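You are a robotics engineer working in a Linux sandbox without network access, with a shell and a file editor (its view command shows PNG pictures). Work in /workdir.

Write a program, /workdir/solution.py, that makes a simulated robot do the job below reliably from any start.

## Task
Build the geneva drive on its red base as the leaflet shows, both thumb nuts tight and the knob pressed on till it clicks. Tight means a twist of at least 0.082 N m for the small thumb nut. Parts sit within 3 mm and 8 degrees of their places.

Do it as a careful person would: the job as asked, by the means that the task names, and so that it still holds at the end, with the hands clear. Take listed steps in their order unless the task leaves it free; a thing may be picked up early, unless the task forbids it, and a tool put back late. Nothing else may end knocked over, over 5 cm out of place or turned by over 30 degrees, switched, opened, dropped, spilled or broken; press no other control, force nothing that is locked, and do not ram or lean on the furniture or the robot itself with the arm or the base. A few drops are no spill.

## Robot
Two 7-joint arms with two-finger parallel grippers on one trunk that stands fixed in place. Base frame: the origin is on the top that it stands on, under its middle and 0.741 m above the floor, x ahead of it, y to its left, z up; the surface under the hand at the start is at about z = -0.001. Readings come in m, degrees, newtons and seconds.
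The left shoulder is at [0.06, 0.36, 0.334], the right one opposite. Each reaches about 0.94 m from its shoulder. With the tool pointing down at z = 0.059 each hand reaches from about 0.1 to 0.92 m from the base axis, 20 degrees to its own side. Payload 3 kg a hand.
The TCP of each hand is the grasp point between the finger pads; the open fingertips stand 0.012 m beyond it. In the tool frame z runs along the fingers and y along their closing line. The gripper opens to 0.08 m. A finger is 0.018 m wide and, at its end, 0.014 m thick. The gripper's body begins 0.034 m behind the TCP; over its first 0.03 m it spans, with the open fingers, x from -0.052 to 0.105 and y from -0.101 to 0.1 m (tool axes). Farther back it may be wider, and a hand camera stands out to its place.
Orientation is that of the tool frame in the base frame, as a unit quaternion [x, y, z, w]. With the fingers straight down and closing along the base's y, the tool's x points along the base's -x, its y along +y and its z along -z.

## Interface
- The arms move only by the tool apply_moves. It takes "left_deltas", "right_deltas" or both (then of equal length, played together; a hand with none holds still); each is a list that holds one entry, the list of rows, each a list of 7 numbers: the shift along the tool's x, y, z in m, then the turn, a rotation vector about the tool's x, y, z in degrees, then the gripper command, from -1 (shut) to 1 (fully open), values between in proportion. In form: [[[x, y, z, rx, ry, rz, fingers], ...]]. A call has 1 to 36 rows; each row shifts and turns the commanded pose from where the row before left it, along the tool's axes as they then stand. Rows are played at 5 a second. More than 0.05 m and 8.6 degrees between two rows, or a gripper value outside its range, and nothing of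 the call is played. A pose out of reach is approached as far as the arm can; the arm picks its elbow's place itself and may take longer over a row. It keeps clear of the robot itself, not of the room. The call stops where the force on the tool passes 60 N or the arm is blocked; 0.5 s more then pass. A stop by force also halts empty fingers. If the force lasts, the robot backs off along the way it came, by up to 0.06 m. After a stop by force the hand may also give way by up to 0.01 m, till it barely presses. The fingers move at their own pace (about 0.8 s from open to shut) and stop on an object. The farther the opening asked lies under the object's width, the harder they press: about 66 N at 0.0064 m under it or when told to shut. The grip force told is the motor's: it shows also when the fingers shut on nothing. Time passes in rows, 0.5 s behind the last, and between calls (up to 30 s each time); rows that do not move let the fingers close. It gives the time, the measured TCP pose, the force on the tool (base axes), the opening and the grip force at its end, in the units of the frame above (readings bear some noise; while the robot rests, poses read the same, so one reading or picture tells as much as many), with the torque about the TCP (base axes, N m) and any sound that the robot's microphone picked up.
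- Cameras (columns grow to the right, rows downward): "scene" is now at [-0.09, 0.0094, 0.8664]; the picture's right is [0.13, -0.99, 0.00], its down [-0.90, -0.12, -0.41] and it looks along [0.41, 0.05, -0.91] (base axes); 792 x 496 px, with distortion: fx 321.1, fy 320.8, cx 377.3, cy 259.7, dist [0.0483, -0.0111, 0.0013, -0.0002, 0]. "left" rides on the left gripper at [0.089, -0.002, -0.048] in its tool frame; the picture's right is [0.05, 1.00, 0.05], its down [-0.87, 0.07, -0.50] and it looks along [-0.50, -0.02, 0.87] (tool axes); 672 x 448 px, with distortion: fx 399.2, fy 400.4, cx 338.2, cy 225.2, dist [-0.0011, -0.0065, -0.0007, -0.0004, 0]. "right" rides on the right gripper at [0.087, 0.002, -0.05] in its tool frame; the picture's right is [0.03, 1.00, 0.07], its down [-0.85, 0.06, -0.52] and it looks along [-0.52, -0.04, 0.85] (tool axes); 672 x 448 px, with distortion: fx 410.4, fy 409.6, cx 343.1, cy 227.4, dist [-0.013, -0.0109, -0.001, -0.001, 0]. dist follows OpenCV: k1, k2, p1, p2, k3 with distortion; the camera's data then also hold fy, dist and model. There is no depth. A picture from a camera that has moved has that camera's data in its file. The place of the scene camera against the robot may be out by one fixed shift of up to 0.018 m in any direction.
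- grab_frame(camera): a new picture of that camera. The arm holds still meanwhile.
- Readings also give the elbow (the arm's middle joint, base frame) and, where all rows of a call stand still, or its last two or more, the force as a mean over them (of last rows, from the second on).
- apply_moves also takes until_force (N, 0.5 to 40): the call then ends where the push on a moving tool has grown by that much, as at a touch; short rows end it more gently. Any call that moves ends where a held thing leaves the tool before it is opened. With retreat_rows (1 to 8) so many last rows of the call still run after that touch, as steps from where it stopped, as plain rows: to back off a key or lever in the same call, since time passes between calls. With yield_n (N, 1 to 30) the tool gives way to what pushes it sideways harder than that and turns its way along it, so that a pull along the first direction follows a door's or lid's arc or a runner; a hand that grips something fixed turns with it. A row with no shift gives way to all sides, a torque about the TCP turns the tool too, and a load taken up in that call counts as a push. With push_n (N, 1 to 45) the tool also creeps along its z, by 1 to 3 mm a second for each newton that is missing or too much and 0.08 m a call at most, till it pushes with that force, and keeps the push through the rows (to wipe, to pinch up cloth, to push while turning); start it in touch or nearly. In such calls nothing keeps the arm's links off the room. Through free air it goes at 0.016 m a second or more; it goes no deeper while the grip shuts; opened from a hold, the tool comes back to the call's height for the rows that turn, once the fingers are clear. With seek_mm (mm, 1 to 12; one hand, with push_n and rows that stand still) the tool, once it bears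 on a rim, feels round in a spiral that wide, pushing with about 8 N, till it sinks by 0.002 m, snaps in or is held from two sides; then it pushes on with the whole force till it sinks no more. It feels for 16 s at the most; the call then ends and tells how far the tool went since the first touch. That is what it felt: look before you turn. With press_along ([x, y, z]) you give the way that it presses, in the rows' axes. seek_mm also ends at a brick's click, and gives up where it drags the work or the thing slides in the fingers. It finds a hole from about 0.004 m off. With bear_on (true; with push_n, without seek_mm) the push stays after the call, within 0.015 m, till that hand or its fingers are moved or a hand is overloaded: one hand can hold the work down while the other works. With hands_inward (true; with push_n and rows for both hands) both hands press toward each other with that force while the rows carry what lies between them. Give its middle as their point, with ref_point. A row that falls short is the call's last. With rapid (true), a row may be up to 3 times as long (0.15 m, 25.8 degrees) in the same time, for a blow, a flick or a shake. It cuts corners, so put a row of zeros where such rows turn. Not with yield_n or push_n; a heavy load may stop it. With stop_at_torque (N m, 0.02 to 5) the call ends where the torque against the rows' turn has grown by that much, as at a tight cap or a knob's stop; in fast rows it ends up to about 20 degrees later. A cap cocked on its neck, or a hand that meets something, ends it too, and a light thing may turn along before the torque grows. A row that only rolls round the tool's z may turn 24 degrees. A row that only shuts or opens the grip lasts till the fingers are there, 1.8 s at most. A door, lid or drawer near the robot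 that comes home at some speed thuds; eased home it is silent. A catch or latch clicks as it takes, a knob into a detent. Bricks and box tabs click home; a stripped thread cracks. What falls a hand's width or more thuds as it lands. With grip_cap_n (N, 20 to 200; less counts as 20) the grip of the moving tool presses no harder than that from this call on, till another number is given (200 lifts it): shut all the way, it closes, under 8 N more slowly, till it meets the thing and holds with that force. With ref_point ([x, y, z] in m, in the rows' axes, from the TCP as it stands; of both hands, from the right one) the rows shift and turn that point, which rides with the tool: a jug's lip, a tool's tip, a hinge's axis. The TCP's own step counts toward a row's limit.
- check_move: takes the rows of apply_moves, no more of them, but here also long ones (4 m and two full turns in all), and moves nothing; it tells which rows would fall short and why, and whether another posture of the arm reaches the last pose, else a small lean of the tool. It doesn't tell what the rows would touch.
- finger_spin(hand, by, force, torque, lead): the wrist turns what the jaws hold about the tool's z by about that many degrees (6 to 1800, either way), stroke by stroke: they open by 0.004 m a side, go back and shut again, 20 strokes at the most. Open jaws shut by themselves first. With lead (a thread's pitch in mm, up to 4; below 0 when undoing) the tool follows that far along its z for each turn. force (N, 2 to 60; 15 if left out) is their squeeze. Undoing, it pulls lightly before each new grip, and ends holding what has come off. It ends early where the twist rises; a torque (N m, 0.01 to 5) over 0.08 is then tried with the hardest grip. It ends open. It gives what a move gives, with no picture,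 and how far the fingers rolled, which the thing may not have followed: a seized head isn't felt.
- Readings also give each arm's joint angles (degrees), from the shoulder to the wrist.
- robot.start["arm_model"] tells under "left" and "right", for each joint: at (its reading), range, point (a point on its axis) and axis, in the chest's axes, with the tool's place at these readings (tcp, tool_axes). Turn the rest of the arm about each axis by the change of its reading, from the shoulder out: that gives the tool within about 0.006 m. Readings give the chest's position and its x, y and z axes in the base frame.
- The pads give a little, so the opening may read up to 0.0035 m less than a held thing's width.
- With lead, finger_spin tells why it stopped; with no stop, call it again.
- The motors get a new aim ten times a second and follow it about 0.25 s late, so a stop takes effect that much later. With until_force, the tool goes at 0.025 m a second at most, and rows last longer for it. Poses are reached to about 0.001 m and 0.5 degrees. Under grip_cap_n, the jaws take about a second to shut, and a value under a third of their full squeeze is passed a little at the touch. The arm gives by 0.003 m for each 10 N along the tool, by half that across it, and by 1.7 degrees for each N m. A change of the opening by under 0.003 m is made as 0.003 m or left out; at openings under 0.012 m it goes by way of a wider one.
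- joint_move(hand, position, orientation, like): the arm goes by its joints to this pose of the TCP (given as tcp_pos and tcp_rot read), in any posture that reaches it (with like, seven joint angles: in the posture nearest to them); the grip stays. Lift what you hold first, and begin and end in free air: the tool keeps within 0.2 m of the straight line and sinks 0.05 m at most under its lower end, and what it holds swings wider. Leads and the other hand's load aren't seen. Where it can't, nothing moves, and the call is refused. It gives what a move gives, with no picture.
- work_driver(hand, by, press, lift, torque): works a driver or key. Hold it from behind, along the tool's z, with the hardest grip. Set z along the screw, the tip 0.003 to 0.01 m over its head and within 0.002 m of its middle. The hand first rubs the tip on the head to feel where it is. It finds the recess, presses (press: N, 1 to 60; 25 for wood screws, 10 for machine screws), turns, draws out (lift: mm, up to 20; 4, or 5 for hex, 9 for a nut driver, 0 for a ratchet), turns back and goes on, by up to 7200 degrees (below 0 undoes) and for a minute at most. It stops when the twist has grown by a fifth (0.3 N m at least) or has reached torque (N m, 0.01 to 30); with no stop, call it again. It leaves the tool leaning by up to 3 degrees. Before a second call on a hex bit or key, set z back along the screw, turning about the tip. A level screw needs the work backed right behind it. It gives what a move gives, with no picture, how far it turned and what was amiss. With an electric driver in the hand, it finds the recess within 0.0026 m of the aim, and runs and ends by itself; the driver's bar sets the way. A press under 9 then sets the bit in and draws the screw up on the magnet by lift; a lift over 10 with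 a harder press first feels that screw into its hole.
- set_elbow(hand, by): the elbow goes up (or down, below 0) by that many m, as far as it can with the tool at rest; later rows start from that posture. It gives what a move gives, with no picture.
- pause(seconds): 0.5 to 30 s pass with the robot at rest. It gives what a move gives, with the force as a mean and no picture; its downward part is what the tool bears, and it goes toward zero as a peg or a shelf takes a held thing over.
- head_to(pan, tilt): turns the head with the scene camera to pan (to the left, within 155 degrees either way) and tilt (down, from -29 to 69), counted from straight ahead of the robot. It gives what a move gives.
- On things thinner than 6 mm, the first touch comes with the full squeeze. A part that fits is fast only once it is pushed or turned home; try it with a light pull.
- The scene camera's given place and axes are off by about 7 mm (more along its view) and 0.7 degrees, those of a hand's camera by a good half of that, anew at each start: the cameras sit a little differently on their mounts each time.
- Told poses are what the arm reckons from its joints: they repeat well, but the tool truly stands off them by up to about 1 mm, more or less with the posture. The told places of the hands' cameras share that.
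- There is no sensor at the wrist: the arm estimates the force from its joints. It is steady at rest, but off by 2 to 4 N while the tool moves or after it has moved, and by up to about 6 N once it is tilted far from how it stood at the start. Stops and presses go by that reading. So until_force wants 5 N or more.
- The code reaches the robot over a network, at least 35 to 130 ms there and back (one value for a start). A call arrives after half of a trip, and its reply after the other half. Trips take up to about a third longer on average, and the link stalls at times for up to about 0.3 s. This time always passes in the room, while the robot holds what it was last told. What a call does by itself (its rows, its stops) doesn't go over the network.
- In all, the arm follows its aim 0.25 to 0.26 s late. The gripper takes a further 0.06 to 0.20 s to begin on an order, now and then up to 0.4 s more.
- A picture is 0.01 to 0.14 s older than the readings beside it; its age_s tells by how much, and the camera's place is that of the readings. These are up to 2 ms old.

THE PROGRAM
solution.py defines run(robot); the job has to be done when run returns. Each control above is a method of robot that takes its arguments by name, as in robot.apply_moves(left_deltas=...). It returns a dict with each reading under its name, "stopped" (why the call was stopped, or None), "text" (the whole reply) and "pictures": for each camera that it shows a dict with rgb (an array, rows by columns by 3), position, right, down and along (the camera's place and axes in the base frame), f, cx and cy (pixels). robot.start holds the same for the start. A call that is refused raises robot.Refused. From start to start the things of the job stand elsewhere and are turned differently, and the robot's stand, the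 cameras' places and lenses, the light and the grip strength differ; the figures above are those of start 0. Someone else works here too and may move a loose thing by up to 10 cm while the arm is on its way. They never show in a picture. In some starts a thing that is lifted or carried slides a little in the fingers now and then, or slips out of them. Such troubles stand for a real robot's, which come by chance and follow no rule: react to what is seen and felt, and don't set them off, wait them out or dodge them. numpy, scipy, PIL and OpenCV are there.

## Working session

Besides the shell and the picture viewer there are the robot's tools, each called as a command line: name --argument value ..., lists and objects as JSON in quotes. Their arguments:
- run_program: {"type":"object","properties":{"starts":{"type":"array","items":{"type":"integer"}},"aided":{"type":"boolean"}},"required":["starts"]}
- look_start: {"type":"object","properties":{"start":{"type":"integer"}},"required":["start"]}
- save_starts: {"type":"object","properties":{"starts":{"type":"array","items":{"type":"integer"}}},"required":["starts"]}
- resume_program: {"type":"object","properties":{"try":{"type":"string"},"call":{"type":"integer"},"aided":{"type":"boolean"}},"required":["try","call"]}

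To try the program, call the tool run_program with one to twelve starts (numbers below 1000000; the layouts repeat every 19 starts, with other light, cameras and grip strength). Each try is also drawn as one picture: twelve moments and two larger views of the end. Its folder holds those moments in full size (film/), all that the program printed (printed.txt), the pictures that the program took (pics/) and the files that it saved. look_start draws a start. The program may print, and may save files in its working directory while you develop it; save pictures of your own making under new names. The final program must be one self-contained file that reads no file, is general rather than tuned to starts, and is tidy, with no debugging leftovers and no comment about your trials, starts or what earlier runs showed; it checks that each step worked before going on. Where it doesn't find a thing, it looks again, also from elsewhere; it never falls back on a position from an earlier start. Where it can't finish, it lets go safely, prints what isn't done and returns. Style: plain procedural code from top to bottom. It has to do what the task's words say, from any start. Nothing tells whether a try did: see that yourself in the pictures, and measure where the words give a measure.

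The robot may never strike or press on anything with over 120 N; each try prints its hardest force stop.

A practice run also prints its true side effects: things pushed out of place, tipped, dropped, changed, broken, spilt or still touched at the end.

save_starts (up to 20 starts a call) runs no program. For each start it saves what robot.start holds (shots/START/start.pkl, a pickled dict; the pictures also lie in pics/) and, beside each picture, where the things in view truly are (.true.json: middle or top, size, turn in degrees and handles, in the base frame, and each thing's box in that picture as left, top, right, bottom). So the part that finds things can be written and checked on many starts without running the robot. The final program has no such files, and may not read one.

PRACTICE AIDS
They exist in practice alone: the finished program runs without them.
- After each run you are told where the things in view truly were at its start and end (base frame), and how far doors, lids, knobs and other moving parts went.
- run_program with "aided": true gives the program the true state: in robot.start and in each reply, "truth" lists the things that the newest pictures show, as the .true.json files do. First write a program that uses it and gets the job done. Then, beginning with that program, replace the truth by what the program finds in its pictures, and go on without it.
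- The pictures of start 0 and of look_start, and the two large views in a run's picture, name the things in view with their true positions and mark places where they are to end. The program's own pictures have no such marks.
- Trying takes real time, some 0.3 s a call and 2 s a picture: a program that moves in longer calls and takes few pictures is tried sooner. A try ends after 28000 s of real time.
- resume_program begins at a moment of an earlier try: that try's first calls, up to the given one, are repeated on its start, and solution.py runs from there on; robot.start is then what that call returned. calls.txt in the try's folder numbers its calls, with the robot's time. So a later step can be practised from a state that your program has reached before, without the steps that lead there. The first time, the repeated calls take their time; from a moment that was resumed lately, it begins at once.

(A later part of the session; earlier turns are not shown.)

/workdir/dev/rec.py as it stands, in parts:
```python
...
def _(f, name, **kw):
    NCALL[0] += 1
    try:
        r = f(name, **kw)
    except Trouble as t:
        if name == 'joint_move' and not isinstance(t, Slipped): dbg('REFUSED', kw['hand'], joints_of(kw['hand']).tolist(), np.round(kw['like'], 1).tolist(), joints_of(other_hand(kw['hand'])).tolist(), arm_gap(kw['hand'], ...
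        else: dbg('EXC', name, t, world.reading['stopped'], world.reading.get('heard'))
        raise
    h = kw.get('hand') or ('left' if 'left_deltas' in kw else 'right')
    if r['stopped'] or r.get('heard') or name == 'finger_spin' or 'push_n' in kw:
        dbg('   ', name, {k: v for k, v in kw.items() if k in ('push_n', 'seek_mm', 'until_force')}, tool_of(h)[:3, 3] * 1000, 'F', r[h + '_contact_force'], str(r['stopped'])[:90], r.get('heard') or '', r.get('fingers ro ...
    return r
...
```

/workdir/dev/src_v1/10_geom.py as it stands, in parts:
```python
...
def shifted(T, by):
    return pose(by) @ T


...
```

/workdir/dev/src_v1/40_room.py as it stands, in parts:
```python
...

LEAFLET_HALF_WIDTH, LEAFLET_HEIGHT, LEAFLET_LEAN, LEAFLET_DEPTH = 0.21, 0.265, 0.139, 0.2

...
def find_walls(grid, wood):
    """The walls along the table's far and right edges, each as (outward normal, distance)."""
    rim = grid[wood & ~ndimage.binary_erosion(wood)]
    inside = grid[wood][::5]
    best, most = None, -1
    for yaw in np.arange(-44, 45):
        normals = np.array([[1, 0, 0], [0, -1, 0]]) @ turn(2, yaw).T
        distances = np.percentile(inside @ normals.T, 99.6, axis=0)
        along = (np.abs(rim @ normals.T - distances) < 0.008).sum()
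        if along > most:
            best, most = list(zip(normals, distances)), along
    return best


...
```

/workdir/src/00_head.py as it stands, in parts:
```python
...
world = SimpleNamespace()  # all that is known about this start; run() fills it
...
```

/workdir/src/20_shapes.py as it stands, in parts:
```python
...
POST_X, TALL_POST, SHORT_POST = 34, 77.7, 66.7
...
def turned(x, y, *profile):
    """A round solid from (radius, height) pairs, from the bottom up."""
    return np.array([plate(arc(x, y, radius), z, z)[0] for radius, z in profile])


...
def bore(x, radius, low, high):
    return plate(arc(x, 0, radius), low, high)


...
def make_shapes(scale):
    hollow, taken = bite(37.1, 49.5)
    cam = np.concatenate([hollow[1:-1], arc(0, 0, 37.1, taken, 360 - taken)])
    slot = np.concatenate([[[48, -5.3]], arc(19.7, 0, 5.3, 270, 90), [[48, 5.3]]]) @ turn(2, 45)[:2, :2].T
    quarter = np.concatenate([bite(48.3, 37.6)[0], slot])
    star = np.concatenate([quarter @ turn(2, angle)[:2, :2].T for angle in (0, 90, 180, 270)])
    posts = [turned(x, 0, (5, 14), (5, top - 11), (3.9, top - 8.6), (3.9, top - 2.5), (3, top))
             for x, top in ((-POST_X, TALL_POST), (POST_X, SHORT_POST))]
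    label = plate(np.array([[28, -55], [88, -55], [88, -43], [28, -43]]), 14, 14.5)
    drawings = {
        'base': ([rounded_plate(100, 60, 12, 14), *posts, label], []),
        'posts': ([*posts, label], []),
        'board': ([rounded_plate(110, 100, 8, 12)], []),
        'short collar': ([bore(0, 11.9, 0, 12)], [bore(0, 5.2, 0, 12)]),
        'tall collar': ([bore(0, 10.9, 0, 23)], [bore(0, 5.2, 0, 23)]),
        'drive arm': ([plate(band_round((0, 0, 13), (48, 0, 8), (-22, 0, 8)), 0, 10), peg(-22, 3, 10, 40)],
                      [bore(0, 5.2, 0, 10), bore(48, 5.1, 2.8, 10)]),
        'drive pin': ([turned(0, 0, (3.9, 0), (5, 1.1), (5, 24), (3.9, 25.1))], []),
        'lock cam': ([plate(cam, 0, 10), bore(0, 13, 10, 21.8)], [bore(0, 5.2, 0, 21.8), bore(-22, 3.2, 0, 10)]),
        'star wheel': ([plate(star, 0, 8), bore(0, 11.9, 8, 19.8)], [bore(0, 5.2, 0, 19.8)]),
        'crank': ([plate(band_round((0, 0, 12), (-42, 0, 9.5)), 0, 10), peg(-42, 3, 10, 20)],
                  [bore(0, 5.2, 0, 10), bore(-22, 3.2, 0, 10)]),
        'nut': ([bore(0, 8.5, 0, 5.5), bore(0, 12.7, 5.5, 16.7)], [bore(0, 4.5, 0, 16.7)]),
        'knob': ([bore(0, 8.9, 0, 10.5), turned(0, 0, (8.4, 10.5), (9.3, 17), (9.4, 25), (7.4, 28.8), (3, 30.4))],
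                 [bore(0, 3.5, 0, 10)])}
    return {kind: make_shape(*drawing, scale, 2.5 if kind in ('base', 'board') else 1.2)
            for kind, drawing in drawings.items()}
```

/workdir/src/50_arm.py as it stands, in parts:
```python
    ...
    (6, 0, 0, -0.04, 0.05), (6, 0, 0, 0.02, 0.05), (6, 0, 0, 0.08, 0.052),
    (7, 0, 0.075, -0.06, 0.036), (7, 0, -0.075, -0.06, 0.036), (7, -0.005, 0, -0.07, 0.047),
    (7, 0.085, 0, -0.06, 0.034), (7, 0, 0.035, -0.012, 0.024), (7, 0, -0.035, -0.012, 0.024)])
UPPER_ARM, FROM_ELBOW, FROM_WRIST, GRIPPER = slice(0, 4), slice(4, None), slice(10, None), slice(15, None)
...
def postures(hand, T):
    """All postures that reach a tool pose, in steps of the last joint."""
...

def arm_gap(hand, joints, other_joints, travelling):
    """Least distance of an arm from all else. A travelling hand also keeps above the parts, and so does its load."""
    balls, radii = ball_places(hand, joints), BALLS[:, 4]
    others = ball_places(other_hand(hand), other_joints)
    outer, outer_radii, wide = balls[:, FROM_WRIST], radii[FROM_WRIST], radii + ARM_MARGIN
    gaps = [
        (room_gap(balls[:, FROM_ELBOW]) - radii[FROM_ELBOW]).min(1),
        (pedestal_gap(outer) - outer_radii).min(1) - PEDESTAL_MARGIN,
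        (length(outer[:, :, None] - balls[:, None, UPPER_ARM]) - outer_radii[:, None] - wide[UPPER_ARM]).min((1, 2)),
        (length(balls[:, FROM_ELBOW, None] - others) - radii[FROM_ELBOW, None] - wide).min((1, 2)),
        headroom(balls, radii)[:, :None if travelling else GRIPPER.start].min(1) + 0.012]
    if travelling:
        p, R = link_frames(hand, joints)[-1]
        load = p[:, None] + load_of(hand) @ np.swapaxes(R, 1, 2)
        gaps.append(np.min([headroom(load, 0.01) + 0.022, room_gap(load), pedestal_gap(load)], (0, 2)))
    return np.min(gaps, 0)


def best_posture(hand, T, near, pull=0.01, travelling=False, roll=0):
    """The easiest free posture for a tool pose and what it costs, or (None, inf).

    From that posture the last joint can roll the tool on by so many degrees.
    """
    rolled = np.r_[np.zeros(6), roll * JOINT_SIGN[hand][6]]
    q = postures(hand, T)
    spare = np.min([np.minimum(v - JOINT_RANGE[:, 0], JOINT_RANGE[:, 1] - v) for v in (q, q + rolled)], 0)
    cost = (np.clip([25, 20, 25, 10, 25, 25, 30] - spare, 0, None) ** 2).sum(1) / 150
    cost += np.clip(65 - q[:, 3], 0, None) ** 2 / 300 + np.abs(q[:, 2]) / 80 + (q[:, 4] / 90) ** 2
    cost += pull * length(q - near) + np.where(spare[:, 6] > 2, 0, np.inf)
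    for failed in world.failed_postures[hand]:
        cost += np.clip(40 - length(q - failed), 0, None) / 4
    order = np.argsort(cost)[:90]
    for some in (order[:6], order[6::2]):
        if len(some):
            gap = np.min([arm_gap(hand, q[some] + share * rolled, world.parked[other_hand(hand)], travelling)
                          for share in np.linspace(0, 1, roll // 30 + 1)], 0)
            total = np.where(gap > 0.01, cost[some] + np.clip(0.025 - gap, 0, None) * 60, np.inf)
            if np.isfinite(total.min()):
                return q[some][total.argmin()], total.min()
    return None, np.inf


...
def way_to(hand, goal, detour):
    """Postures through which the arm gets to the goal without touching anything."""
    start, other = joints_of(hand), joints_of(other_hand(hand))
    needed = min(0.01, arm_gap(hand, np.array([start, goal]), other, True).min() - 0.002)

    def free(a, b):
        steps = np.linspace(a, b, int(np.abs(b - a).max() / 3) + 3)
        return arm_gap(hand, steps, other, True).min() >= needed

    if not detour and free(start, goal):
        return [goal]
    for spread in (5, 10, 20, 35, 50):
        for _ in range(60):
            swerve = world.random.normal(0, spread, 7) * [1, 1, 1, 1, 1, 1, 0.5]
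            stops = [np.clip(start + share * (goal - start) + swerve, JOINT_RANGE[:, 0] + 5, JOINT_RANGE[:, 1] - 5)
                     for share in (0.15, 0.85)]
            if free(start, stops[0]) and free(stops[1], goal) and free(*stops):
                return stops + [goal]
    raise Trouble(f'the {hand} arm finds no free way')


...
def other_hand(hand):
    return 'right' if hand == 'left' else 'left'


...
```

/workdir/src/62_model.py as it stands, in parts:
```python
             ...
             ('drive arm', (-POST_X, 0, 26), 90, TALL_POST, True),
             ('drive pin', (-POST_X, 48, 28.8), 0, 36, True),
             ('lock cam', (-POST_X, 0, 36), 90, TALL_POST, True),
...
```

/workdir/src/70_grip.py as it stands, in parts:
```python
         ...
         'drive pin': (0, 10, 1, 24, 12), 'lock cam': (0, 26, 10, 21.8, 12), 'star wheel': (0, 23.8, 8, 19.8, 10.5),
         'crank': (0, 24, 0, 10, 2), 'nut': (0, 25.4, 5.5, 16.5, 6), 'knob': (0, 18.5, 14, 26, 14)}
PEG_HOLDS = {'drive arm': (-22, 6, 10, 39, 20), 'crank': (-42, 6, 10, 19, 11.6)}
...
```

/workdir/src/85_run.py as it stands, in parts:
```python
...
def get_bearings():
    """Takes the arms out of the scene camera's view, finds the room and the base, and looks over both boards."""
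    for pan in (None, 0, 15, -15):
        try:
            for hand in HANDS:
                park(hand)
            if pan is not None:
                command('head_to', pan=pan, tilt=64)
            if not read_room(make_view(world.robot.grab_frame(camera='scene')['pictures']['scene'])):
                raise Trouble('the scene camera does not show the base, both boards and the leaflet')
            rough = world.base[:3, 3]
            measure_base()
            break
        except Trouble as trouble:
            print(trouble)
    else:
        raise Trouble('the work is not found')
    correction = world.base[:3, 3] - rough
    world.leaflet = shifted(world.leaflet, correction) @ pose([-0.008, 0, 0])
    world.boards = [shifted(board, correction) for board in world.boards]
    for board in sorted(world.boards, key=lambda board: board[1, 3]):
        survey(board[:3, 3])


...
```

```bash
cd /workdir && cut -c1-210 runs/014_start72/debug.txt | grep -v survey | head -150
```

```text
[29 t44 v9] base [356.07  57.91  -7.36] 33.6 scale 1.0294 {'left': array([0.03, 0.02], dtype=float32), 'right': array([0.06, 0.09], dtype=float32)}
[51 t77 v19] close short collar ('short collar', array([300.13, 320.13,  10.96]), 'lean', 0, 'share', 0.69, 0.74, 2)
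[51 t77 v19] take short collar right tilt 0 w 24.5 cost 0.8 [  54.   51.   21.   82.  -22.   50. -163.]
[55 t82 v20]     take share 0.71 [0.1  0.22 0.22]
[59 t88 v20]    taken gap 23.400000000000002
[64 t94 v21]     held [0.59, 0.72] [-0.71  0.12 -0.36] [ 0.01  0.07 -0.13] gap 23.4
[64 t94 v21]     model 0.75 1378 [ 0.28 -0.07 -0.14] [ 0.01 -0.09  0.05] drive 0.0
[65 t96 v21]     lower to [328.    39.31  22.2 ]
[66 t98 v21]     apply_moves {'until_force': 7} [328.2  39.4  78.2] F [0.4, 0.1, 0.6] stopped in row 10 (right hand): the force on the tool changed by as much as was asked; the  
[67 t100 v21]     apply_moves {'until_force': 7} [328.2  39.3  78.1] F [0.0, -0.3, 0.3] stopped in row 3 (right hand): the force on the tool changed by as much as was asked; the   
[70 t106 v21]     lowered True [-0.3  -0.21 18.9 ]
[73 t109 v22]     model 0.76 1441 [-0.1  -0.01  0.02] [ 0.02 -0.09 -0.01] drive 0.0
[73 t109 v22]     shows_seated share 0.6 [ 0.06 -0.2  -0.23]
[73 t109 v22] PRINT The short collar is in place.
[83 t124 v24] close tall collar ('tall collar', array([467.79, 392.26,  16.91]), 'lean', 0, 'share', 0.65, 0.72, 2)
[83 t124 v24] take tall collar left tilt 0 w 22.4 cost 0.7 [ -3.  10.  -1. 154.   1.  16. -79.]
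[87 t128 v25]     take share 0.72 [-0.4  -0.1   0.22]
[91 t134 v25]    taken gap 21.4
[94 t138 v26]     held [0.7, 0.6] [-0.5   0.46 -0.28] [ 0.01  0.08 -0.15] gap 21.4
[94 t138 v26]     model 0.7 1607 [-0.61 -0.1   0.06] [-0.05  0.06 -0.11] drive 0.0
[95 t140 v26]     lower to [385.19  78.29  31.3 ]
[96 t147 v26]     apply_moves {'until_force': 7} [385.6  77.8  31.9] F [-0.7, 1.7, 1.1] stopped in row 31 (left hand): the force on the tool changed by as much as was asked; the   
[96 t147 v26]     lowered True [ 0.41 -0.49  0.6 ]
[99 t150 v27]     model 0.7 1680 [0.25 0.06 0.02] [ 0.    0.04 -0.01] drive 0.0
[99 t150 v27]     shows_seated share 0.59 [ 0.1  -0.22 -0.39]
[99 t150 v27] PRINT The tall collar is in place.
[103 t155 v29] close drive arm ('drive arm', array([423.9 , 376.92,  25.65]), 'lean', 0, 'share', 0.6, 0.59, 2)
[103 t155 v29] take drive arm left tilt 0 w 26.8 cost 0.7 [ -5.   5.  -0. 162.   0.  13. -83.]
[107 t160 v30]     take share 0.59 [-0.04 -0.19  0.13]
[111 t166 v30]    taken gap 25.6
[116 t173 v31]     held [0.75, 0.75] [-0.43  0.45 -0.28] [ 0.15 -0.17  0.26] gap 25.6
[116 t173 v31]     model 0.74 2351 [-0.71  0.36 -0.05] [ 0.08 -0.08  0.07] drive 0.0
[117 t176 v31]     lower to [326.04  39.    32.63]
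[118 t181 v31]     lowered True [-0.14 -0.2   9.87]
[121 t184 v32]     model 0.75 2731 [ 0.2  -0.02  0.08] [ 0.07 -0.09 -0.05] drive 0.4
[121 t184 v32]     shows_seated share 0.73 [-0.14  0.13 -0.28]
[121 t184 v32] PRINT The drive arm is in place.
[130 t202 v34] close drive pin ('drive pin', array([312.57, 244.76,  10.51]), 'lean', 0, 'share', 0.59, 0.55, 2)
[130 t202 v34] take drive pin right tilt 0 w 10.3 cost 0.7 [ 67.  38.   0. 103.  -0.  40. -73.]
[134 t206 v35]     take share 0.78 [-0.2   0.2   0.02]
[138 t213 v35]    taken gap 9.0
[141 t218 v36]     held [0.27, 0.72] [-1.23  0.14  1.05] [-0.02  6.36  0.07] gap 9.0
[141 t218 v36]     model 0.65 2340 [ 0.76  0.14 -0.33] [ 0.08 -0.06 -0.01] drive 0.4
[142 t219 v36]     lower to [300.88  78.52  47.1 ]
[143 t223 v36]     apply_moves {'until_force': 7} [301.9  79.   48. ] F [0.1, 0.5, -1.5] stopped in row 14 (right hand): the force on the tool changed by as much as was asked; the  
[143 t223 v36]     lowered True [1.02 0.48 0.9 ]
[146 t226 v37]     model 0.56 1521 [ 0.13 -0.5  -0.29] [ 0.04 -0.07  0.05] drive -1.6
[146 t226 v37]     shows_seated share 0.62 [ 0.05 -0.04 -1.23]
[146 t226 v37] PRINT The drive pin is in place.
[157 t243 v39] close lock cam ('lock cam', array([492.19, 323.61,  16.53]), 'lean', 0, 'share', 0.67, 0.75, 2)
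[157 t243 v39] take lock cam left tilt 0 w 26.8 cost 0.7 [  6.  12.  -2. 150.   1.  18. -75.]
[161 t247 v40]     take share 0.73 [-0.13 -0.47 -0.34]
[165 t253 v40]    taken gap 25.9
[170 t261 v41]     held [0.71, 0.71] [-0.19  0.49 -0.32] [-0.03  0.09  0.4 ] gap 25.9
[170 t261 v41]     model 0.62 2168 [-0.18  0.35  0.01] [-0.05 -0.03 -0.04] drive -0.9
[171 t263 v41]     lower to [325.64  39.22  54.5 ]
[172 t269 v41]     apply_moves {'until_force': 7} [326.1  38.8  54.8] F [1.1, 2.1, -1.9] stopped in row 25 (left hand): the force on the tool changed by as much as was asked; the   
[172 t269 v41]     lowered True [ 0.46 -0.42  0.3 ]
[175 t272 v42]     model 0.7 2888 [-0.05 -0.43  0.11] [0.05 0.01 0.02] drive -0.9
[175 t272 v42]     shows_seated share 0.73 [ 0.09 -0.12 -0.05]
[175 t272 v42] PRINT The lock cam is in place.
[181 t278 v44] close star wheel ('star wheel', array([ 318.48, -151.14,   15.33]), 'lean', 0, 'share', 0.79, 0.81, 2)
[181 t278 v44] take star wheel left tilt 0 w 24.5 cost 0.6 [ 63.  27.   0. 122.  -0.  31.  35.]
[185 t283 v45]     take share 0.07 [ 0.01 -1.04  0.04]
[185 t283 v45] PRINT the star wheel is no longer where it was
[198 t299 v51] close star wheel ('star wheel', array([ 333.36, -204.9 ,   15.49]), 'lean', 0, 'share', 0.79, 0.82, 2)
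[198 t299 v51] take star wheel left tilt 0 w 24.5 cost 0.6 [ 63.  35.   1. 109.  -1.  36.  39.]
[202 t303 v52]     take share 0.81 [-0.41 -0.16  0.22]
[206 t309 v52]    taken gap 23.7
[209 t314 v53]     held [0.78, 0.78] [0.11 0.46 0.21] [ 0.   -0.    0.09] gap 23.7
[209 t314 v53]     model 0.53 2028 [-0.58  0.31  0.17] [ 0.13 -0.18  0.  ] drive -1.0
[210 t316 v53]     lower to [384.37  76.12  53.7 ]
[211 t318 v53]     apply_moves {'until_force': 7} [384.5  75.6  74.6] F [0.5, 2.1, 3.2] stopped in row 9 (left hand): the force on the tool changed by as much as was asked; the c  
[212 t320 v53]     apply_moves {'until_force': 7} [384.3  76.1  73.7] F [-0.5, 1.8, -0.5] stopped in row 3 (left hand): the force on the tool changed by as much as was asked; the c  
[215 t322 v53]     apply_moves {'until_force': 7} [384.1  75.8  74. ] F [-1.1, 0.9, 2.1] stopped in row 4 (left hand): the force on the tool changed by as much as was asked; the c  
[218 t325 v53]     apply_moves {'until_force': 7} [384.1  76.   73.3] F [0.2, 2.0, 0.1] stopped in row 4 (left hand): the force on the tool changed by as much as was asked; the c  
[221 t328 v53]     apply_moves {'until_force': 7} [384.   76.   74.2] F [-1.2, 1.8, -0.7] stopped in row 4 (left hand): the force on the tool changed by as much as was asked; the c  
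[224 t332 v53]     apply_moves {'until_force': 7} [383.9  76.3  68.1] F [0.3, 2.0, 1.0] stopped in row 6 (left hand): the force on the tool changed by as much as was asked; the c  
[227 t336 v53]     apply_moves {'until_force': 7} [384.3  76.3  61.5] F [1.5, 3.6, 0.2] stopped in row 7 (left hand): the force on the tool changed by as much as was asked; the c  
[230 t339 v53]     apply_moves {'until_force': 7} [384.5  76.6  61.4] F [-0.2, 1.8, 0.8] stopped in row 5 (left hand): the force on the tool changed by as much as was asked; the c  
[230 t339 v53]     lowered False [0.13 0.48 7.7 ]
[233 t342 v54]     held [0.77, 0.76] [-0.06  0.03 -0.1 ] [-0.    2.   -0.91] gap 23.4
[233 t342 v54]     model 0.52 1974 [ 0.07  0.21 -0.07] [-0.01  0.06 -0.02] drive -1.3
[234 t344 v54]     lower to [384.22  76.44  53.21]
[235 t346 v54]     apply_moves {'until_force': 7} [383.9  76.   73.5] F [-0.3, 3.3, 0.2] stopped in row 10 (left hand): the force on the tool changed by as much as was asked; the   
[236 t350 v54]     apply_moves {'until_force': 7} [384.   76.1  53.6] F [-1.5, 2.6, 1.6] stopped in row 12 (left hand): the force on the tool changed by as much as was asked; the   
[236 t350 v54]     lowered True [-0.22 -0.34  0.39]
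[239 t352 v55]     model 0.67 3398 [ 0.09 -0.22  0.03] [ 0.02 -0.16  0.03] drive -1.2
[239 t352 v55]     shows_seated share 0.76 [-0.18 -0.26  0.51]
[239 t352 v55] PRINT The star wheel is in place.
[245 t360 v57] close crank ('crank', array([ 418.37, -180.84,   15.12]), 'lean', 0, 'share', 0.76, 0.77, 2)
[245 t360 v57] take crank left tilt -15 w 24.7 cost 8.2 [ 57.  36.   0. 113.   5.  16. -11.]
[249 t366 v58]     take share 0.82 [-0.19  0.37  0.38]
[253 t372 v58]    taken gap 22.700000000000003
[258 t380 v59]     held [0.69, 0.69] [-0.29  0.43 -0.01] [ 0.08 -0.3   0.91] gap 22.7
[258 t380 v59]     model 0.67 3409 [-0.18  0.18  0.21] [ 0.17 -0.09 -0.03] drive -1.2
[259 t382 v59]     lower to [329.13  34.44  69.8 ]
[260 t386 v59]     apply_moves {'until_force': 7} [329.1  33.9  70. ] F [-2.7, 1.3, 2.5] stopped in row 14 (left hand): the force on the tool changed by as much as was asked; the   
[260 t386 v59]     lowered True [-0.03 -0.54  0.2 ]
[264 t390 v60]     model 0.63 3540 [ 0.04 -0.21  0.07] [ 0.16 -0.07  0.01] drive -0.7
[264 t390 v60]     shows_seated share 0.78 [-0.13 -0.01  0.76]
[264 t390 v60] PRINT The crank is in place.
[269 t395 v62] close nut ('nut', array([ 391.83, -357.4 ,   13.49]), 'lean', 0, 'share', 0.6, 0.58, 2)
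[269 t395 v62] take nut right tilt 0 w 26.1 cost 0.9 [ -6.   2.   6. 168.  -1.  11. -57.]
[278 t411 v63]     take share 0.53 [ 1.15  0.1  -0.01]
[282 t417 v63]    taken gap 25.3
[285 t421 v64]     held [0.4, 0.6] [-2.86  0.11  2.06] [-0.03  4.6   0.24] gap 25.3
[285 t421 v64]     model 0.67 4505 [ 0.91  0.01 -0.36] [ 0.12 -0.05  0.12] drive -0.7
[286 t424 v64]     screw to [329.45  35.39  82.27]
[286 t424 v64] PRINT the nut sits askew in the fingers
[287 t425 v64] set_down [ 0.34 -0.19  0.  ] 0
[291 t429 v65]     held [0.5, 0.52] [-0.06  0.02  0.04] [ 0.   -0.01  0.  ] gap 25.3
[300 t443 v67] close nut ('nut', array([ 338.53, -193.8 ,   13.53]), 'lean', 0, 'share', 0.56, 0.56, 2)
[300 t443 v67] take nut left tilt 0 w 26.1 cost 1.0 [ 63.  34.   0. 111.  -0.  35. -75.]
[307 t457 v68]     take share 0.47 [-0.28 -0.35 -0.09]
[311 t463 v68]    taken gap 25.6
[314 t467 v69]     held [0.35, 0.43] [-0.2   0.47 -0.07] [-0.01 -0.04  0.08] gap 25.6
[314 t467 v69]     model 0.67 4345 [-0.5   0.03  0.2 ] [-0.04 -0.08 -0.1 ] drive -1.1
[315 t469 v69]     screw to [326.02  38.66  80.69]
[316 t471 v69]     apply_moves {'until_force': 6} [325.9  38.8  88. ] F [0.3, 1.2, 0.7] stopped in row 7 (left hand): the force on the tool changed by as much as was asked; the c  
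[317 t537 v69]     finger_spin {} [325.5  38.5  84. ] F [1.0, 2.1, -1.1] None  1110.0
[318 t611 v69]     finger_spin {} [326.7  38.5  82. ] F [-0.1, 2.7, 0.1] the twist at the wrist rose to the torque asked for  847.0
[320 t612 v70]     model 0.64 4001 [-1.05  0.45  0.37] [ 0.18 -0.07 -0.21] drive -0.0
[320 t612 v70]     shows_seated share 0.55 [-0.02  0.15  0.37]
[320 t612 v70] PRINT The nut is in place.
[324 t619 v72] close nut ('nut', array([ 199.1 , -284.98,   13.51]), 'lean', 0, 'share', 0.51, 0.51, 2)
[324 t619 v72] take nut left tilt -15 w 26.1 cost 2.1 [ 59.  37.  17. 111.   4.  24. -57.]
[328 t626 v73]     take share 0.42 [ 0.24 -0.19  0.17]
[332 t632 v73]    taken gap 25.3
[332 t632 v73] set_down [ 0.34 -0.19  0.  ] 0
[334 t634 v74]     held [0.62, 0.64] [-0.18  0.48  0.01] [ 0.   -0.43 -0.3 ] gap 25.3
[336 t640 v74]     apply_moves {'until_force': 7} [ 339.5 -188.9   21.9] F [0.4, 1.9, 4.0] stopped in row 9 (left hand): the force on the tool changed by as much as was asked; the c  
[344 t648 v76] close nut ('nut', array([ 339.22, -191.17,   13.44]), 'lean', 0, 'share', 0.65, 0.66, 2)
[344 t648 v76] take nut left tilt 0 w 26.1 cost 0.6 [ 62.  33.   1. 112.  -1.  35.  19.]
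[348 t653 v77]     take share 0.55 [ 0.25 -0.05 -0.05]
[352 t659 v77]    taken gap 25.6
[355 t663 v78]     held [0.36, 0.4] [-0.35  0.49 -0.2 ] [ 0.01  0.12 -0.06] gap 25.6
[355 t663 v78]     model 0.59 3788 [0.36 0.02 0.44] [-0.2  -0.02 -0.16] drive -1.1
[356 t665 v78]     screw to [383.54  76.89  70.19]
[357 t668 v78]     apply_moves {'until_force': 6} [383.3  77.3  76.8] F [-0.1, 4.4, 2.3] stopped in row 8 (left hand): the force on the tool changed by as much as was asked; the c  
[358 t734 v78]     finger_spin {} [383.5  76.9  73.8] F [0.1, 1.9, 2.5] None  1160.0
[359 t807 v78]     finger_spin {} [383.4  77.1  71.5] F [-0.8, 3.9, 3.3] the twist at the wrist rose to the torque asked for  793.0
[361 t808 v79]     model 0.6 3242 [-0.44  0.27 -0.  ] [ 0.18 -0.11  0.26] drive -0.6
[361 t808 v79]     shows_seated share 0.52 [-0.03  0.11 -0.06]
[361 t808 v79] PRINT The nut is in place.
[366 t815 v81] close knob ('knob', array([ 410.  , -234.53,   14.68]), 'lean', 88, 'share', 0.48, 0.49, 2)
[366 t815 v81] take knob left tilt -45 w 19.0 cost 5.8 [ 66.  60.   9.  65. -45.  84. -45.]
[372 t826 v82]     take share 0.6 [ 0.23 -0.16  0.13]
[376 t832 v82]    taken gap 17.6
[380 t839 v83]     held [0.67, 0.71] [0.22 0.36 0.25] [ 0.01  0.03 -1.26] gap 17.6
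```

```bash
cd /workdir && cat dev/v2.py dev/t12.py dev/t13.py dev/t14.py dev/v3.py dev/load.py | cut -c1-260
```

```text
exec(open('/workdir/dev/load2.py').read())
d,L=open_run(59); restore(L[40]); print(world.walls)
v=scene_view(sorted(glob.glob(d+'/pics/*scene.png'))[1]); im=cv2.resize(v.rgb[:,:,::-1].astype(np.uint8),None,fx=1.6,fy=1.6)
for n,dist in world.walls:
    t=np.cross(n,UP)
    for z in (world.table,):
        for p in project(v,np.array([n*dist+t*s+z*UP for s in np.arange(-1,1,0.02)])): cv2.circle(im,tuple(np.int32(p*1.6)),2,(0,0,255),-1)
for P in ([.489,-.508,.325],[.709,.143,.293],[.688,.157,.162]):
    a,b=project(v,np.array([P,[*P[:2],0]]))*1.6; cv2.line(im,tuple(np.int32(a)),tuple(np.int32(b)),(255,0,0),2)
cv2.imwrite('dev/a.png',im)
__name__='x'; exec(open('/workdir/dev/t13.py').read())
for n in sys.argv[1:]:
    L=setup(n)
    print('==',n,int(n)%19,len(world.loose))
    for step in STEPS:
        ps=[p for p in world.loose if p.kind==step.kind]
        if ps:
            part=ps[0]; world.loose=[p for p in world.loose if p is not part]
            for i in range(4):
                t0=time.time(); plan=plan_step(part,step)
                if plan is None: print('  NO PLAN',step.kind,part.middle,round(angle_between(part.pose[:3,2],UP)),round(time.time()-t0,1)); break
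                pk,pl=plan; G=inverse(pk.pose); tilt=np.degrees(np.arctan2(G[2,0],-G[2,2])); how='direct' if pl.goal.rest is None else 'STAGE'
                if how!='direct' or i or abs(tilt)>16 or pk.cost+pl.cost>7 or time.time()-t0>4:
                    print('  ',how,step.kind.ljust(12),pk.hand[0],part.middle[:2],'lean',round(angle_between(part.pose[:3,2],UP)),'tilt',round(tilt),'costs',round(pk.cost,1),round(pl.cost,1),'w',round(pk.width*1000),round((pk.opening-pk.width)*1000),'t',round(
                if how=='direct': break
                part=expected_part(part.kind,pl.goal.rest)
        world.built.append(step)
exec(open('/workdir/dev/load.py').read())
fits=pickle.load(open('/workdir/dev/fits.pkl','rb'))
def setup(n):
    d=[d for d in DATA if d.endswith(str(n))][0]
    L=load_run(d); world.leaflet=world.leaflet@pose([-0.008,0,0])
    world.held=None; world.drive=0; world.failed_postures={h:[] for h in HANDS}
    world.parked={h:parking_postures(h)[0] for h in HANDS}
    world.reading={h+'_joint angles':world.parked[h] for h in HANDS}
    world.loose=[SimpleNamespace(kind=k,shape=world.shapes[k],pose=T,middle=carried(T,world.shapes[k].middle)) for k,T in fits[d]]
    return L
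if __name__=='__main__':
  ims=[]
  for n,kind in ((45,'knob'),(46,'drive arm'),(46,'knob'),(48,'drive arm'),(48,'crank'),(48,'knob'),(52,'drive arm'),(54,'crank'),(55,'nut')):
    L=setup(n); part=[p for p in world.loose if p.kind==kind][-1]
    l=min([l for l in L if l['tag'].startswith('top') ],key=lambda l:length(l['target']['centre']-part.middle))
    v=log_view(l); v.pose=v.told@world.mount_error[v.hand]
    im=draw(v,[(part.shape,part.pose)],part.middle,200,480); cv2.putText(im,f'{n} {kind}',(5,20),0,0.7,(255,255,255),2); ims.append(im)
    others = obstacles([other for other in world.loose if other is not part])
    around = np.concatenate([others[length(others - part.middle) < 0.2], carried(part.pose, part.shape.skin)])
    print(n,kind,part.middle,'x',part.pose[:3,0],'z',part.pose[:3,2])
    wd=way_down
    for h in HANDS:
        out=[]
        for c,G in grips_for(kind,TILTS):
            way_down=lambda *a:(0,0)
            a=len(picks(h,part,G,around)); way_down=wd; b=len(picks(h,part,G,around))
            if a: out.append((round(np.degrees(np.arctan2(G[2,0],-G[2,2]))),a,b))
        print('   ',h,out)
  cv2.imwrite('dev/a.png',tile(ims,3))
exec(open('/workdir/dev/load2.py').read())
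d,L=open_run(59)
for i,tg,hit in ((237,[.48,-.49],[.4893,-.5076,.325]),(297,[.70,.17],[.7089,.1428,.2935])):
    restore(L[i]); log=[]; fake_robot(log)
    view_of(np.r_[tg,world.table],0.28,(25,10,40,-5))
    print('actual end', L[i+1]['hand'], L[i+1]['world']['reading'][L[i+1]['hand']+'_joint angles'])
    for h,a,b in log:
        q=np.linspace(a,b,60); p=link_frames(h,q)[-1][0]; k=length(p-hit).argmin()
        B=ball_places(h,q); g=(room_gap(B)-BALLS[:,4])[:,4:]
        print(h,a.round(),b.round(),'tcp',p[0],p[-1],'nearest',k,length(p-hit).min(),'gap there',g[k].min(),g[k].argmin()+4,'least',g.min(),g.min(1).argmin())
exec(open('/workdir/dev/load2.py').read())
ims=[];ims2=[]
for n,i in [a.split(':') for a in sys.argv[1:]]:
    d,L=open_run(n); v=restore(L[int(i)]); T0=v.tool@world.held.pose; sh=world.held.shape
    c=carried(T0,sh.middle); half=max(75,sh.radius*3600)
    ims.append(draw(v,[],c,half,400,1.6)); ims2.append(draw(v,[(sh,T0)],c,half,400,1.6))
cv2.imwrite('dev/a.png',tile(ims+ims2,len(ims)))
import glob,pickle,json,sys,time
for _f in sorted(glob.glob('/workdir/src/[0-8]*.py')):
    exec(compile(open(_f).read(),_f,'exec'))
np.set_printoptions(precision=3,suppress=True,linewidth=200)
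def tile(ims,n):
    ims=list(ims)
    while len(ims)%n: ims.append(ims[0]*0)
    return np.vstack([np.hstack(ims[i:i+n]) for i in range(0,len(ims),n)])
def log_view(l):
    v=make_view(l['pic']); v.hand=l['hand']; v.tag=l['tag']; v.truth=l.get('truth')
    if l['hand']!='scene':
        if 'tool' in l: v.tool=l['tool']; v.gap=l['gap']; v.pose=l['pose']
        else:
            r=l['r'];h=l['hand']; v.tool=pose(r[h+'_tcp_pos'],Rotation.from_quat(r[h+'_tcp_rot']).as_matrix()); v.gap=r[h+'_finger_gap']
    return v
def draw(view,items,centre=None,half=100,size=400,gain=1.3):
    c=np.array(view.rgb.shape[1::-1])/2 if centre is None else project(view,np.asarray(centre))
    k=size/(2*half); M=np.array([[k,0,size/2-k*c[0]],[0,k,size/2-k*c[1]]])
    im=cv2.warpAffine(np.clip(view.rgb[:,:,::-1]*gain,0,255).astype(np.uint8),M,(size,size),flags=cv2.INTER_CUBIC)
    for shape,T in items:
        f=matches(shape,T,view,2)
        px=project(view,carried(T,f.points))@M[:,:2].T+M[:,2]
        for p,g in zip(px,f.clear*np.exp(-(f.offsets/1.3)**2)):
            cv2.circle(im,tuple(np.int32(p*16)),14,(0,255,0) if g>0.4 else (0,0,255),-1,cv2.LINE_AA,4)
    return im
def load_run(d):
    vars(world).update(pickle.load(open(d+('/world2.pkl' if glob.glob(d+'/world2.pkl') else '/world.pkl'),'rb')))
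    world.shapes=make_shapes(world.scale); world.built=[]; world.loose=[]
    return pickle.load(open(d+'/log.pkl','rb'))
DATA=[d for d in sorted(glob.glob('/workdir/runs/01[23]_start*')) if not d.endswith('56')]
KIND={'blue crank':'crank','small thumb nut':'nut','crank knob':'knob','model base':'base'}
```

```bash
cd /workdir && python3 dev/v2.py; grep -n "stopped\|STOP" runs/014_start59/debug.txt | grep joint_move | cut -c1-220; head -3 runs/014_start59/debug.txt
```

```text
[(array([ 0.966, -0.259,  0.   ]), np.float64(0.7271347914811359)), (array([-0.259, -0.966,  0.   ]), np.float64(0.5656137524426881))]
120:[675 t1006 v237]     joint_move {} [ 489.3 -507.6  325. ] F [2.4, 0.6, -1.3] stopped (right hand): the force on the tool passed its limit at 311 N (the readings are fr  
141:[841 t1247 v297]     joint_move {} [708.9 142.8 293.5] F [0.8, -0.6, 0.7] stopped (left hand): the force on the tool passed its limit at 133 N (the readings are fro  
151:[920 t1386 v327]     joint_move {} [ 490.7 -508.3  325.5] F [0.3, -0.3, -0.1] stopped (right hand): the force on the tool passed its limit at 681 N (the readings are fr  
175:[1093 t1622 v388]     joint_move {} [688.3 157.  162.1] F [0.2, -0.6, 1.1] stopped (left hand): the force on the tool passed its limit at 60 N (the readings are from  
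[30 t40 v9] base [350.88  20.58 -10.26] -70.7 scale 1.0156 {'left': array([ 0.02, -0.08], dtype=float32), 'right': array([ 0.01, -0.01], dtype=float32)}
[38 t48 v13] survey [ 0.28 -0.25 -0.01] [('crank', [351.0, -225.0, 12.0], 597), ('star wheel', [200.0, -243.0, 12.0], 1665), ('nut', [230.0, -142.0, 11.0], 189), ('nut', [292.0, -265.0, 10.0], 341), ('knob', [368.0, -328.0, 12.0], 143)]
[47 t64 v17] survey [ 0.42  0.31 -0.01] [('lock cam', [549.0, 356.0, 13.0], 736), ('short collar', [335.0, 258.0, 7.0], 459), ('tall collar', [464.0, 377.0, 13.0], 468), ('drive arm', [434.0, 226.0, 23.0], 754), ('drive pin', [354.0, 205.0, 1.0], 71)]
```

View /workdir/dev/a.png

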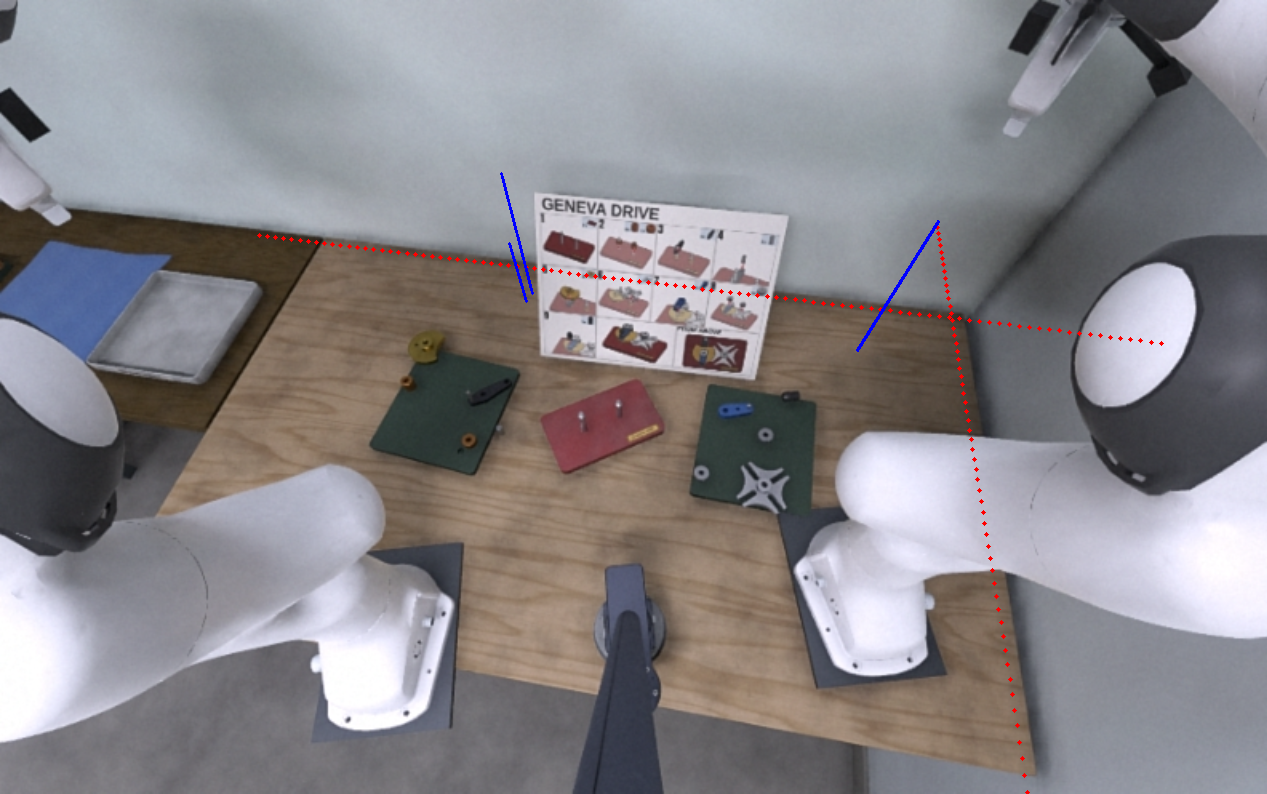

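```bash
cd /workdir && rm -rf dev/src_v2 && cp -r src dev/src_v2 && python3 - <<'P'
import re
def sub(f,a,b,n=1):
    s=open('src/'+f).read(); assert s.count(a)>=1,(f,a); open('src/'+f,'w').write(s.replace(a,b))
# shapes
sub('20_shapes.py',"bore(48, 5.1, 2.8, 10)","bore(48, 5.1, 1, 10)")
sub('20_shapes.py',"""'nut': ([bore(0, 8.5, 0, 5.5), bore(0, 12.7, 5.5, 16.7)], [bore(0, 4.5, 0, 16.7)]),
        'knob': ([bore(0, 8.9, 0, 10.5), turned(0, 0, (8.4, 10.5), (9.3, 17), (9.4, 25), (7.4, 28.8), (3, 30.4))],""",
"""'nut': ([bore(0, 8.7, 0, 5.1), bore(0, 12.75, 5.1, 16)], [bore(0, 4.4, 0, 16)]),
        'knob': ([bore(0, 8.6, 0, 10.3), turned(0, 0, (8, 10.3), (9, 16), (9.1, 26), (7.4, 28.8), (3, 30.4))],""")
sub('62_model.py',"(-POST_X, 48, 28.8)","(-POST_X, 48, 27)")
sub('70_grip.py',"'nut': (0, 25.4, 5.5, 16.5, 6), 'knob': (0, 18.5, 14, 26, 14)","'nut': (0, 25.6, 5, 16, 5.5), 'knob': (0, 18.2, 14, 26, 14)")
# walls
sub('40_room.py',"LEAFLET_HALF_WIDTH, LEAFLET_HEIGHT, LEAFLET_LEAN, LEAFLET_DEPTH = 0.21, 0.265, 0.139, 0.2",
"LEAFLET_HALF_WIDTH, LEAFLET_HEIGHT, LEAFLET_LEAN = 0.21, 0.265, 0.139\nWALL_DOUBT = 0.045  # the scene camera may show a wall this much too far off")
sub('40_room.py',"list(zip(normals, distances)), along","list(zip(normals, distances - WALL_DOUBT)), along")
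sub('85_run.py',"""    world.boards = [shifted(board, correction)""","""    world.walls = [(normal, distance + min(0, normal @ correction)) for normal, distance in world.walls]
    world.boards = [shifted(board, correction)""")
sub('50_arm.py',"""    (7, 0, 0.075, -0.06, 0.036), (7, 0, -0.075, -0.06, 0.036), (7, -0.005, 0, -0.07, 0.047),
    (7, 0.085, 0, -0.06, 0.034), (7, 0, 0.035, -0.012, 0.024), (7, 0, -0.035, -0.012, 0.024)])""",
"""    (7, 0, 0.08, -0.055, 0.032), (7, 0, -0.08, -0.055, 0.032), (7, 0, 0.08, -0.085, 0.032),
    (7, 0, -0.08, -0.085, 0.032), (7, -0.005, 0, -0.07, 0.047), (7, 0.085, 0, -0.06, 0.034),
    (7, 0, 0.035, -0.012, 0.024), (7, 0, -0.035, -0.012, 0.024)])""")
sub('50_arm.py','''def arm_gap(hand, joints, other_joints, travelling):
    """Least distance of an arm from all else. A travelling hand also keeps above the parts, and so does its load."""''',
'''def arm_gaps(hand, joints, other_joints, travelling):
    """Distances of an arm from the room, the robot and the parts, for many postures.

    Only a travelling hand has to keep above the parts, and so has its load.
    """''')
sub('50_arm.py',"    return np.min(gaps, 0)\n","    return np.array(gaps)\n")
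sub('50_arm.py',"""            gap = np.min([arm_gap(hand, q[some] + share * rolled, world.parked[other_hand(hand)], travelling)
                          for share in np.linspace(0, 1, roll // 30 + 1)], 0)""",
"""            gap = np.min([arm_gaps(hand, q[some] + share * rolled, world.parked[other_hand(hand)], travelling)
                          for share in np.linspace(0, 1, roll // 30 + 1)], (0, 1))""")
sub('50_arm.py',"needed = min(0.01, arm_gap(hand, np.array([start, goal]), other, True).min() - 0.002)",
"needed = np.minimum([0.025, 0.01, 0.01, 0.01, 0.01, 0.01], arm_gaps(hand, np.array([start, goal]), other, True).min(1) - 0.002)")
sub('50_arm.py',"return arm_gap(hand, steps, other, True).min() >= needed","return (arm_gaps(hand, steps, other, True).min(1) >= needed).all()")
P
sed -i 's/arm_gap(kw\[/arm_gaps(kw[/; s/False) \* 1000)$/False).T * 1000)/' dev/rec.py
(python3 dev/t12.py 38 39 41 42 43 45 > /tmp/a.txt 2>&1 & python3 dev/t12.py 46 48 49 52 54 55 > /tmp/b.txt 2>&1; wait); cat /tmp/a.txt /tmp/b.txt | cut -c1-170
```

```text
== 38 0 9
   STAGE crank        l [ 0.317 -0.162] lean 0 tilt 0 costs 1.3 0.2 w 6 12 t 0.7
   direct crank        l [0.432 0.355] lean 0 tilt 0 costs 0.9 0.4 w 24 12 t 0.0
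   STAGE nut          l [ 0.108 -0.204] lean 0 tilt -15 costs 3.3 0.5 w 26 12 t 1.8
   direct nut          l [0.414 0.365] lean 0 tilt 0 costs 0.9 0.3 w 26 12 t 0.3
== 39 1 10
   direct crank        l [ 0.419 -0.226] lean 0 tilt 0 costs 7.2 0.6 w 26 5 t 0.2
   direct knob         r [ 0.501 -0.303] lean 88 tilt -38 costs 5.4 0.7 w 19 12 t 0.1
== 41 3 9
   STAGE knob         l [ 0.273 -0.205] lean 88 tilt -114 costs 6.6 0.4 w 30 12 t 3.2
   direct knob         r [ 0.302 -0.194] lean 90 tilt -58 costs 9.3 0.8 w 18 12 t 0.3
== 42 4 10
   STAGE nut          l [ 0.286 -0.264] lean 45 tilt -38 costs 5.3 2.8 w 24 12 t 1.8
   direct nut          l [ 0.349 -0.172] lean 0 tilt 0 costs 1.0 0.2 w 24 12 t 0.3
   direct knob         r [ 0.387 -0.262] lean 88 tilt -45 costs 5.9 0.6 w 17 12 t 0.5
== 43 5 8
   direct knob         l [ 0.389 -0.434] lean 88 tilt -45 costs 6.7 0.4 w 20 12 t 0.3
== 45 7 10
   STAGE short collar l [0.293 0.455] lean 90 tilt -45 costs 7.9 3.5 w 23 12 t 3.3
   direct short collar l [0.352 0.4  ] lean 0 tilt 15 costs 2.9 1.4 w 23 12 t 1.3
   STAGE knob         l [ 0.221 -0.296] lean 88 tilt -160 costs 12.2 0.3 w 30 5 t 1.1
   direct knob         l [0.419 0.413] lean 90 tilt -45 costs 6.3 0.6 w 18 7 t 0.1
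== 46 8 10
   STAGE drive arm    r [0.328 0.11 ] lean 0 tilt 0 costs 1.0 0.6 w 6 12 t 6.7
   direct drive arm    r [0.249 0.16 ] lean 0 tilt 0 costs 1.3 0.6 w 24 12 t 0.0
   STAGE nut          r [ 0.346 -0.407] lean 2 tilt 15 costs 3.7 0.7 w 24 12 t 3.6
   direct nut          l [ 0.389 -0.301] lean 0 tilt 0 costs 1.0 0.3 w 24 12 t 0.4
   STAGE knob         l [ 0.366 -0.212] lean 88 tilt 90 costs 12.2 0.6 w 17 5 t 1.9
   direct knob         l [0.365 0.278] lean 90 tilt -45 costs 6.3 0.7 w 17 12 t 0.2
== 48 10 10
   STAGE drive arm    l [0.234 0.415] lean 12 tilt 0 costs 3.4 1.8 w 6 12 t 4.1
   direct drive arm    l [ 0.335 -0.217] lean 0 tilt 0 costs 1.1 0.6 w 25 12 t 0.0
   STAGE crank        l [ 0.191 -0.285] lean 24 tilt -30 costs 6.5 0.8 w 6 12 t 1.9
   direct crank        l [0.382 0.373] lean 0 tilt 0 costs 1.1 0.3 w 23 12 t 0.0
   STAGE knob         l [ 0.251 -0.276] lean 88 tilt -115 costs 7.0 0.7 w 29 12 t 1.6
   direct knob         r [ 0.294 -0.198] lean 90 tilt -45 costs 6.4 0.7 w 18 12 t 0.3
== 49 11 10
   STAGE nut          l [ 0.151 -0.243] lean 0 tilt -15 costs 2.6 0.6 w 26 12 t 2.1
   direct nut          l [0.401 0.426] lean 0 tilt 0 costs 0.9 0.6 w 26 12 t 0.3
   direct knob         l [ 0.26  -0.076] lean 88 tilt -58 costs 7.1 0.7 w 19 12 t 0.5
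== 52 14 10
   STAGE drive arm    r [0.201 0.284] lean 16 tilt -30 costs 4.3 1.7 w 6 12 t 13.3
   direct drive arm    r [0.238 0.221] lean 0 tilt 0 costs 1.5 0.6 w 25 12 t 0.0
   STAGE nut          r [ 0.329 -0.446] lean 0 tilt 15 costs 2.2 0.4 w 24 12 t 1.7
   direct nut          r [ 0.395 -0.379] lean 0 tilt 0 costs 0.9 0.2 w 24 12 t 0.3
   STAGE knob         l [ 0.312 -0.392] lean 88 tilt 72 costs 7.2 0.5 w 17 12 t 2.2
   direct knob         l [ 0.37  -0.376] lean 90 tilt -45 costs 9.1 1.0 w 17 12 t 0.3
== 54 16 10
   direct crank        l [ 0.423 -0.172] lean 30 tilt -30 costs 9.6 2.5 w 24 7 t 0.1
   direct knob         r [ 0.321 -0.272] lean 88 tilt -45 costs 5.1 0.6 w 18 12 t 0.4
== 55 17 10
   STAGE nut          l [ 0.201 -0.27 ] lean 90 tilt -90 costs 14.0 0.1 w 26 5 t 4.9
   STAGE nut          l [ 0.307 -0.146] lean 90 tilt -45 costs 6.8 3.1 w 26 12 t 3.5
   direct nut          l [0.408 0.371] lean 0 tilt 0 costs 0.9 0.2 w 26 12 t 0.3
   direct knob         r [ 0.446 -0.285] lean 88 tilt -38 costs 5.3 0.5 w 19 12 t 0.2
```

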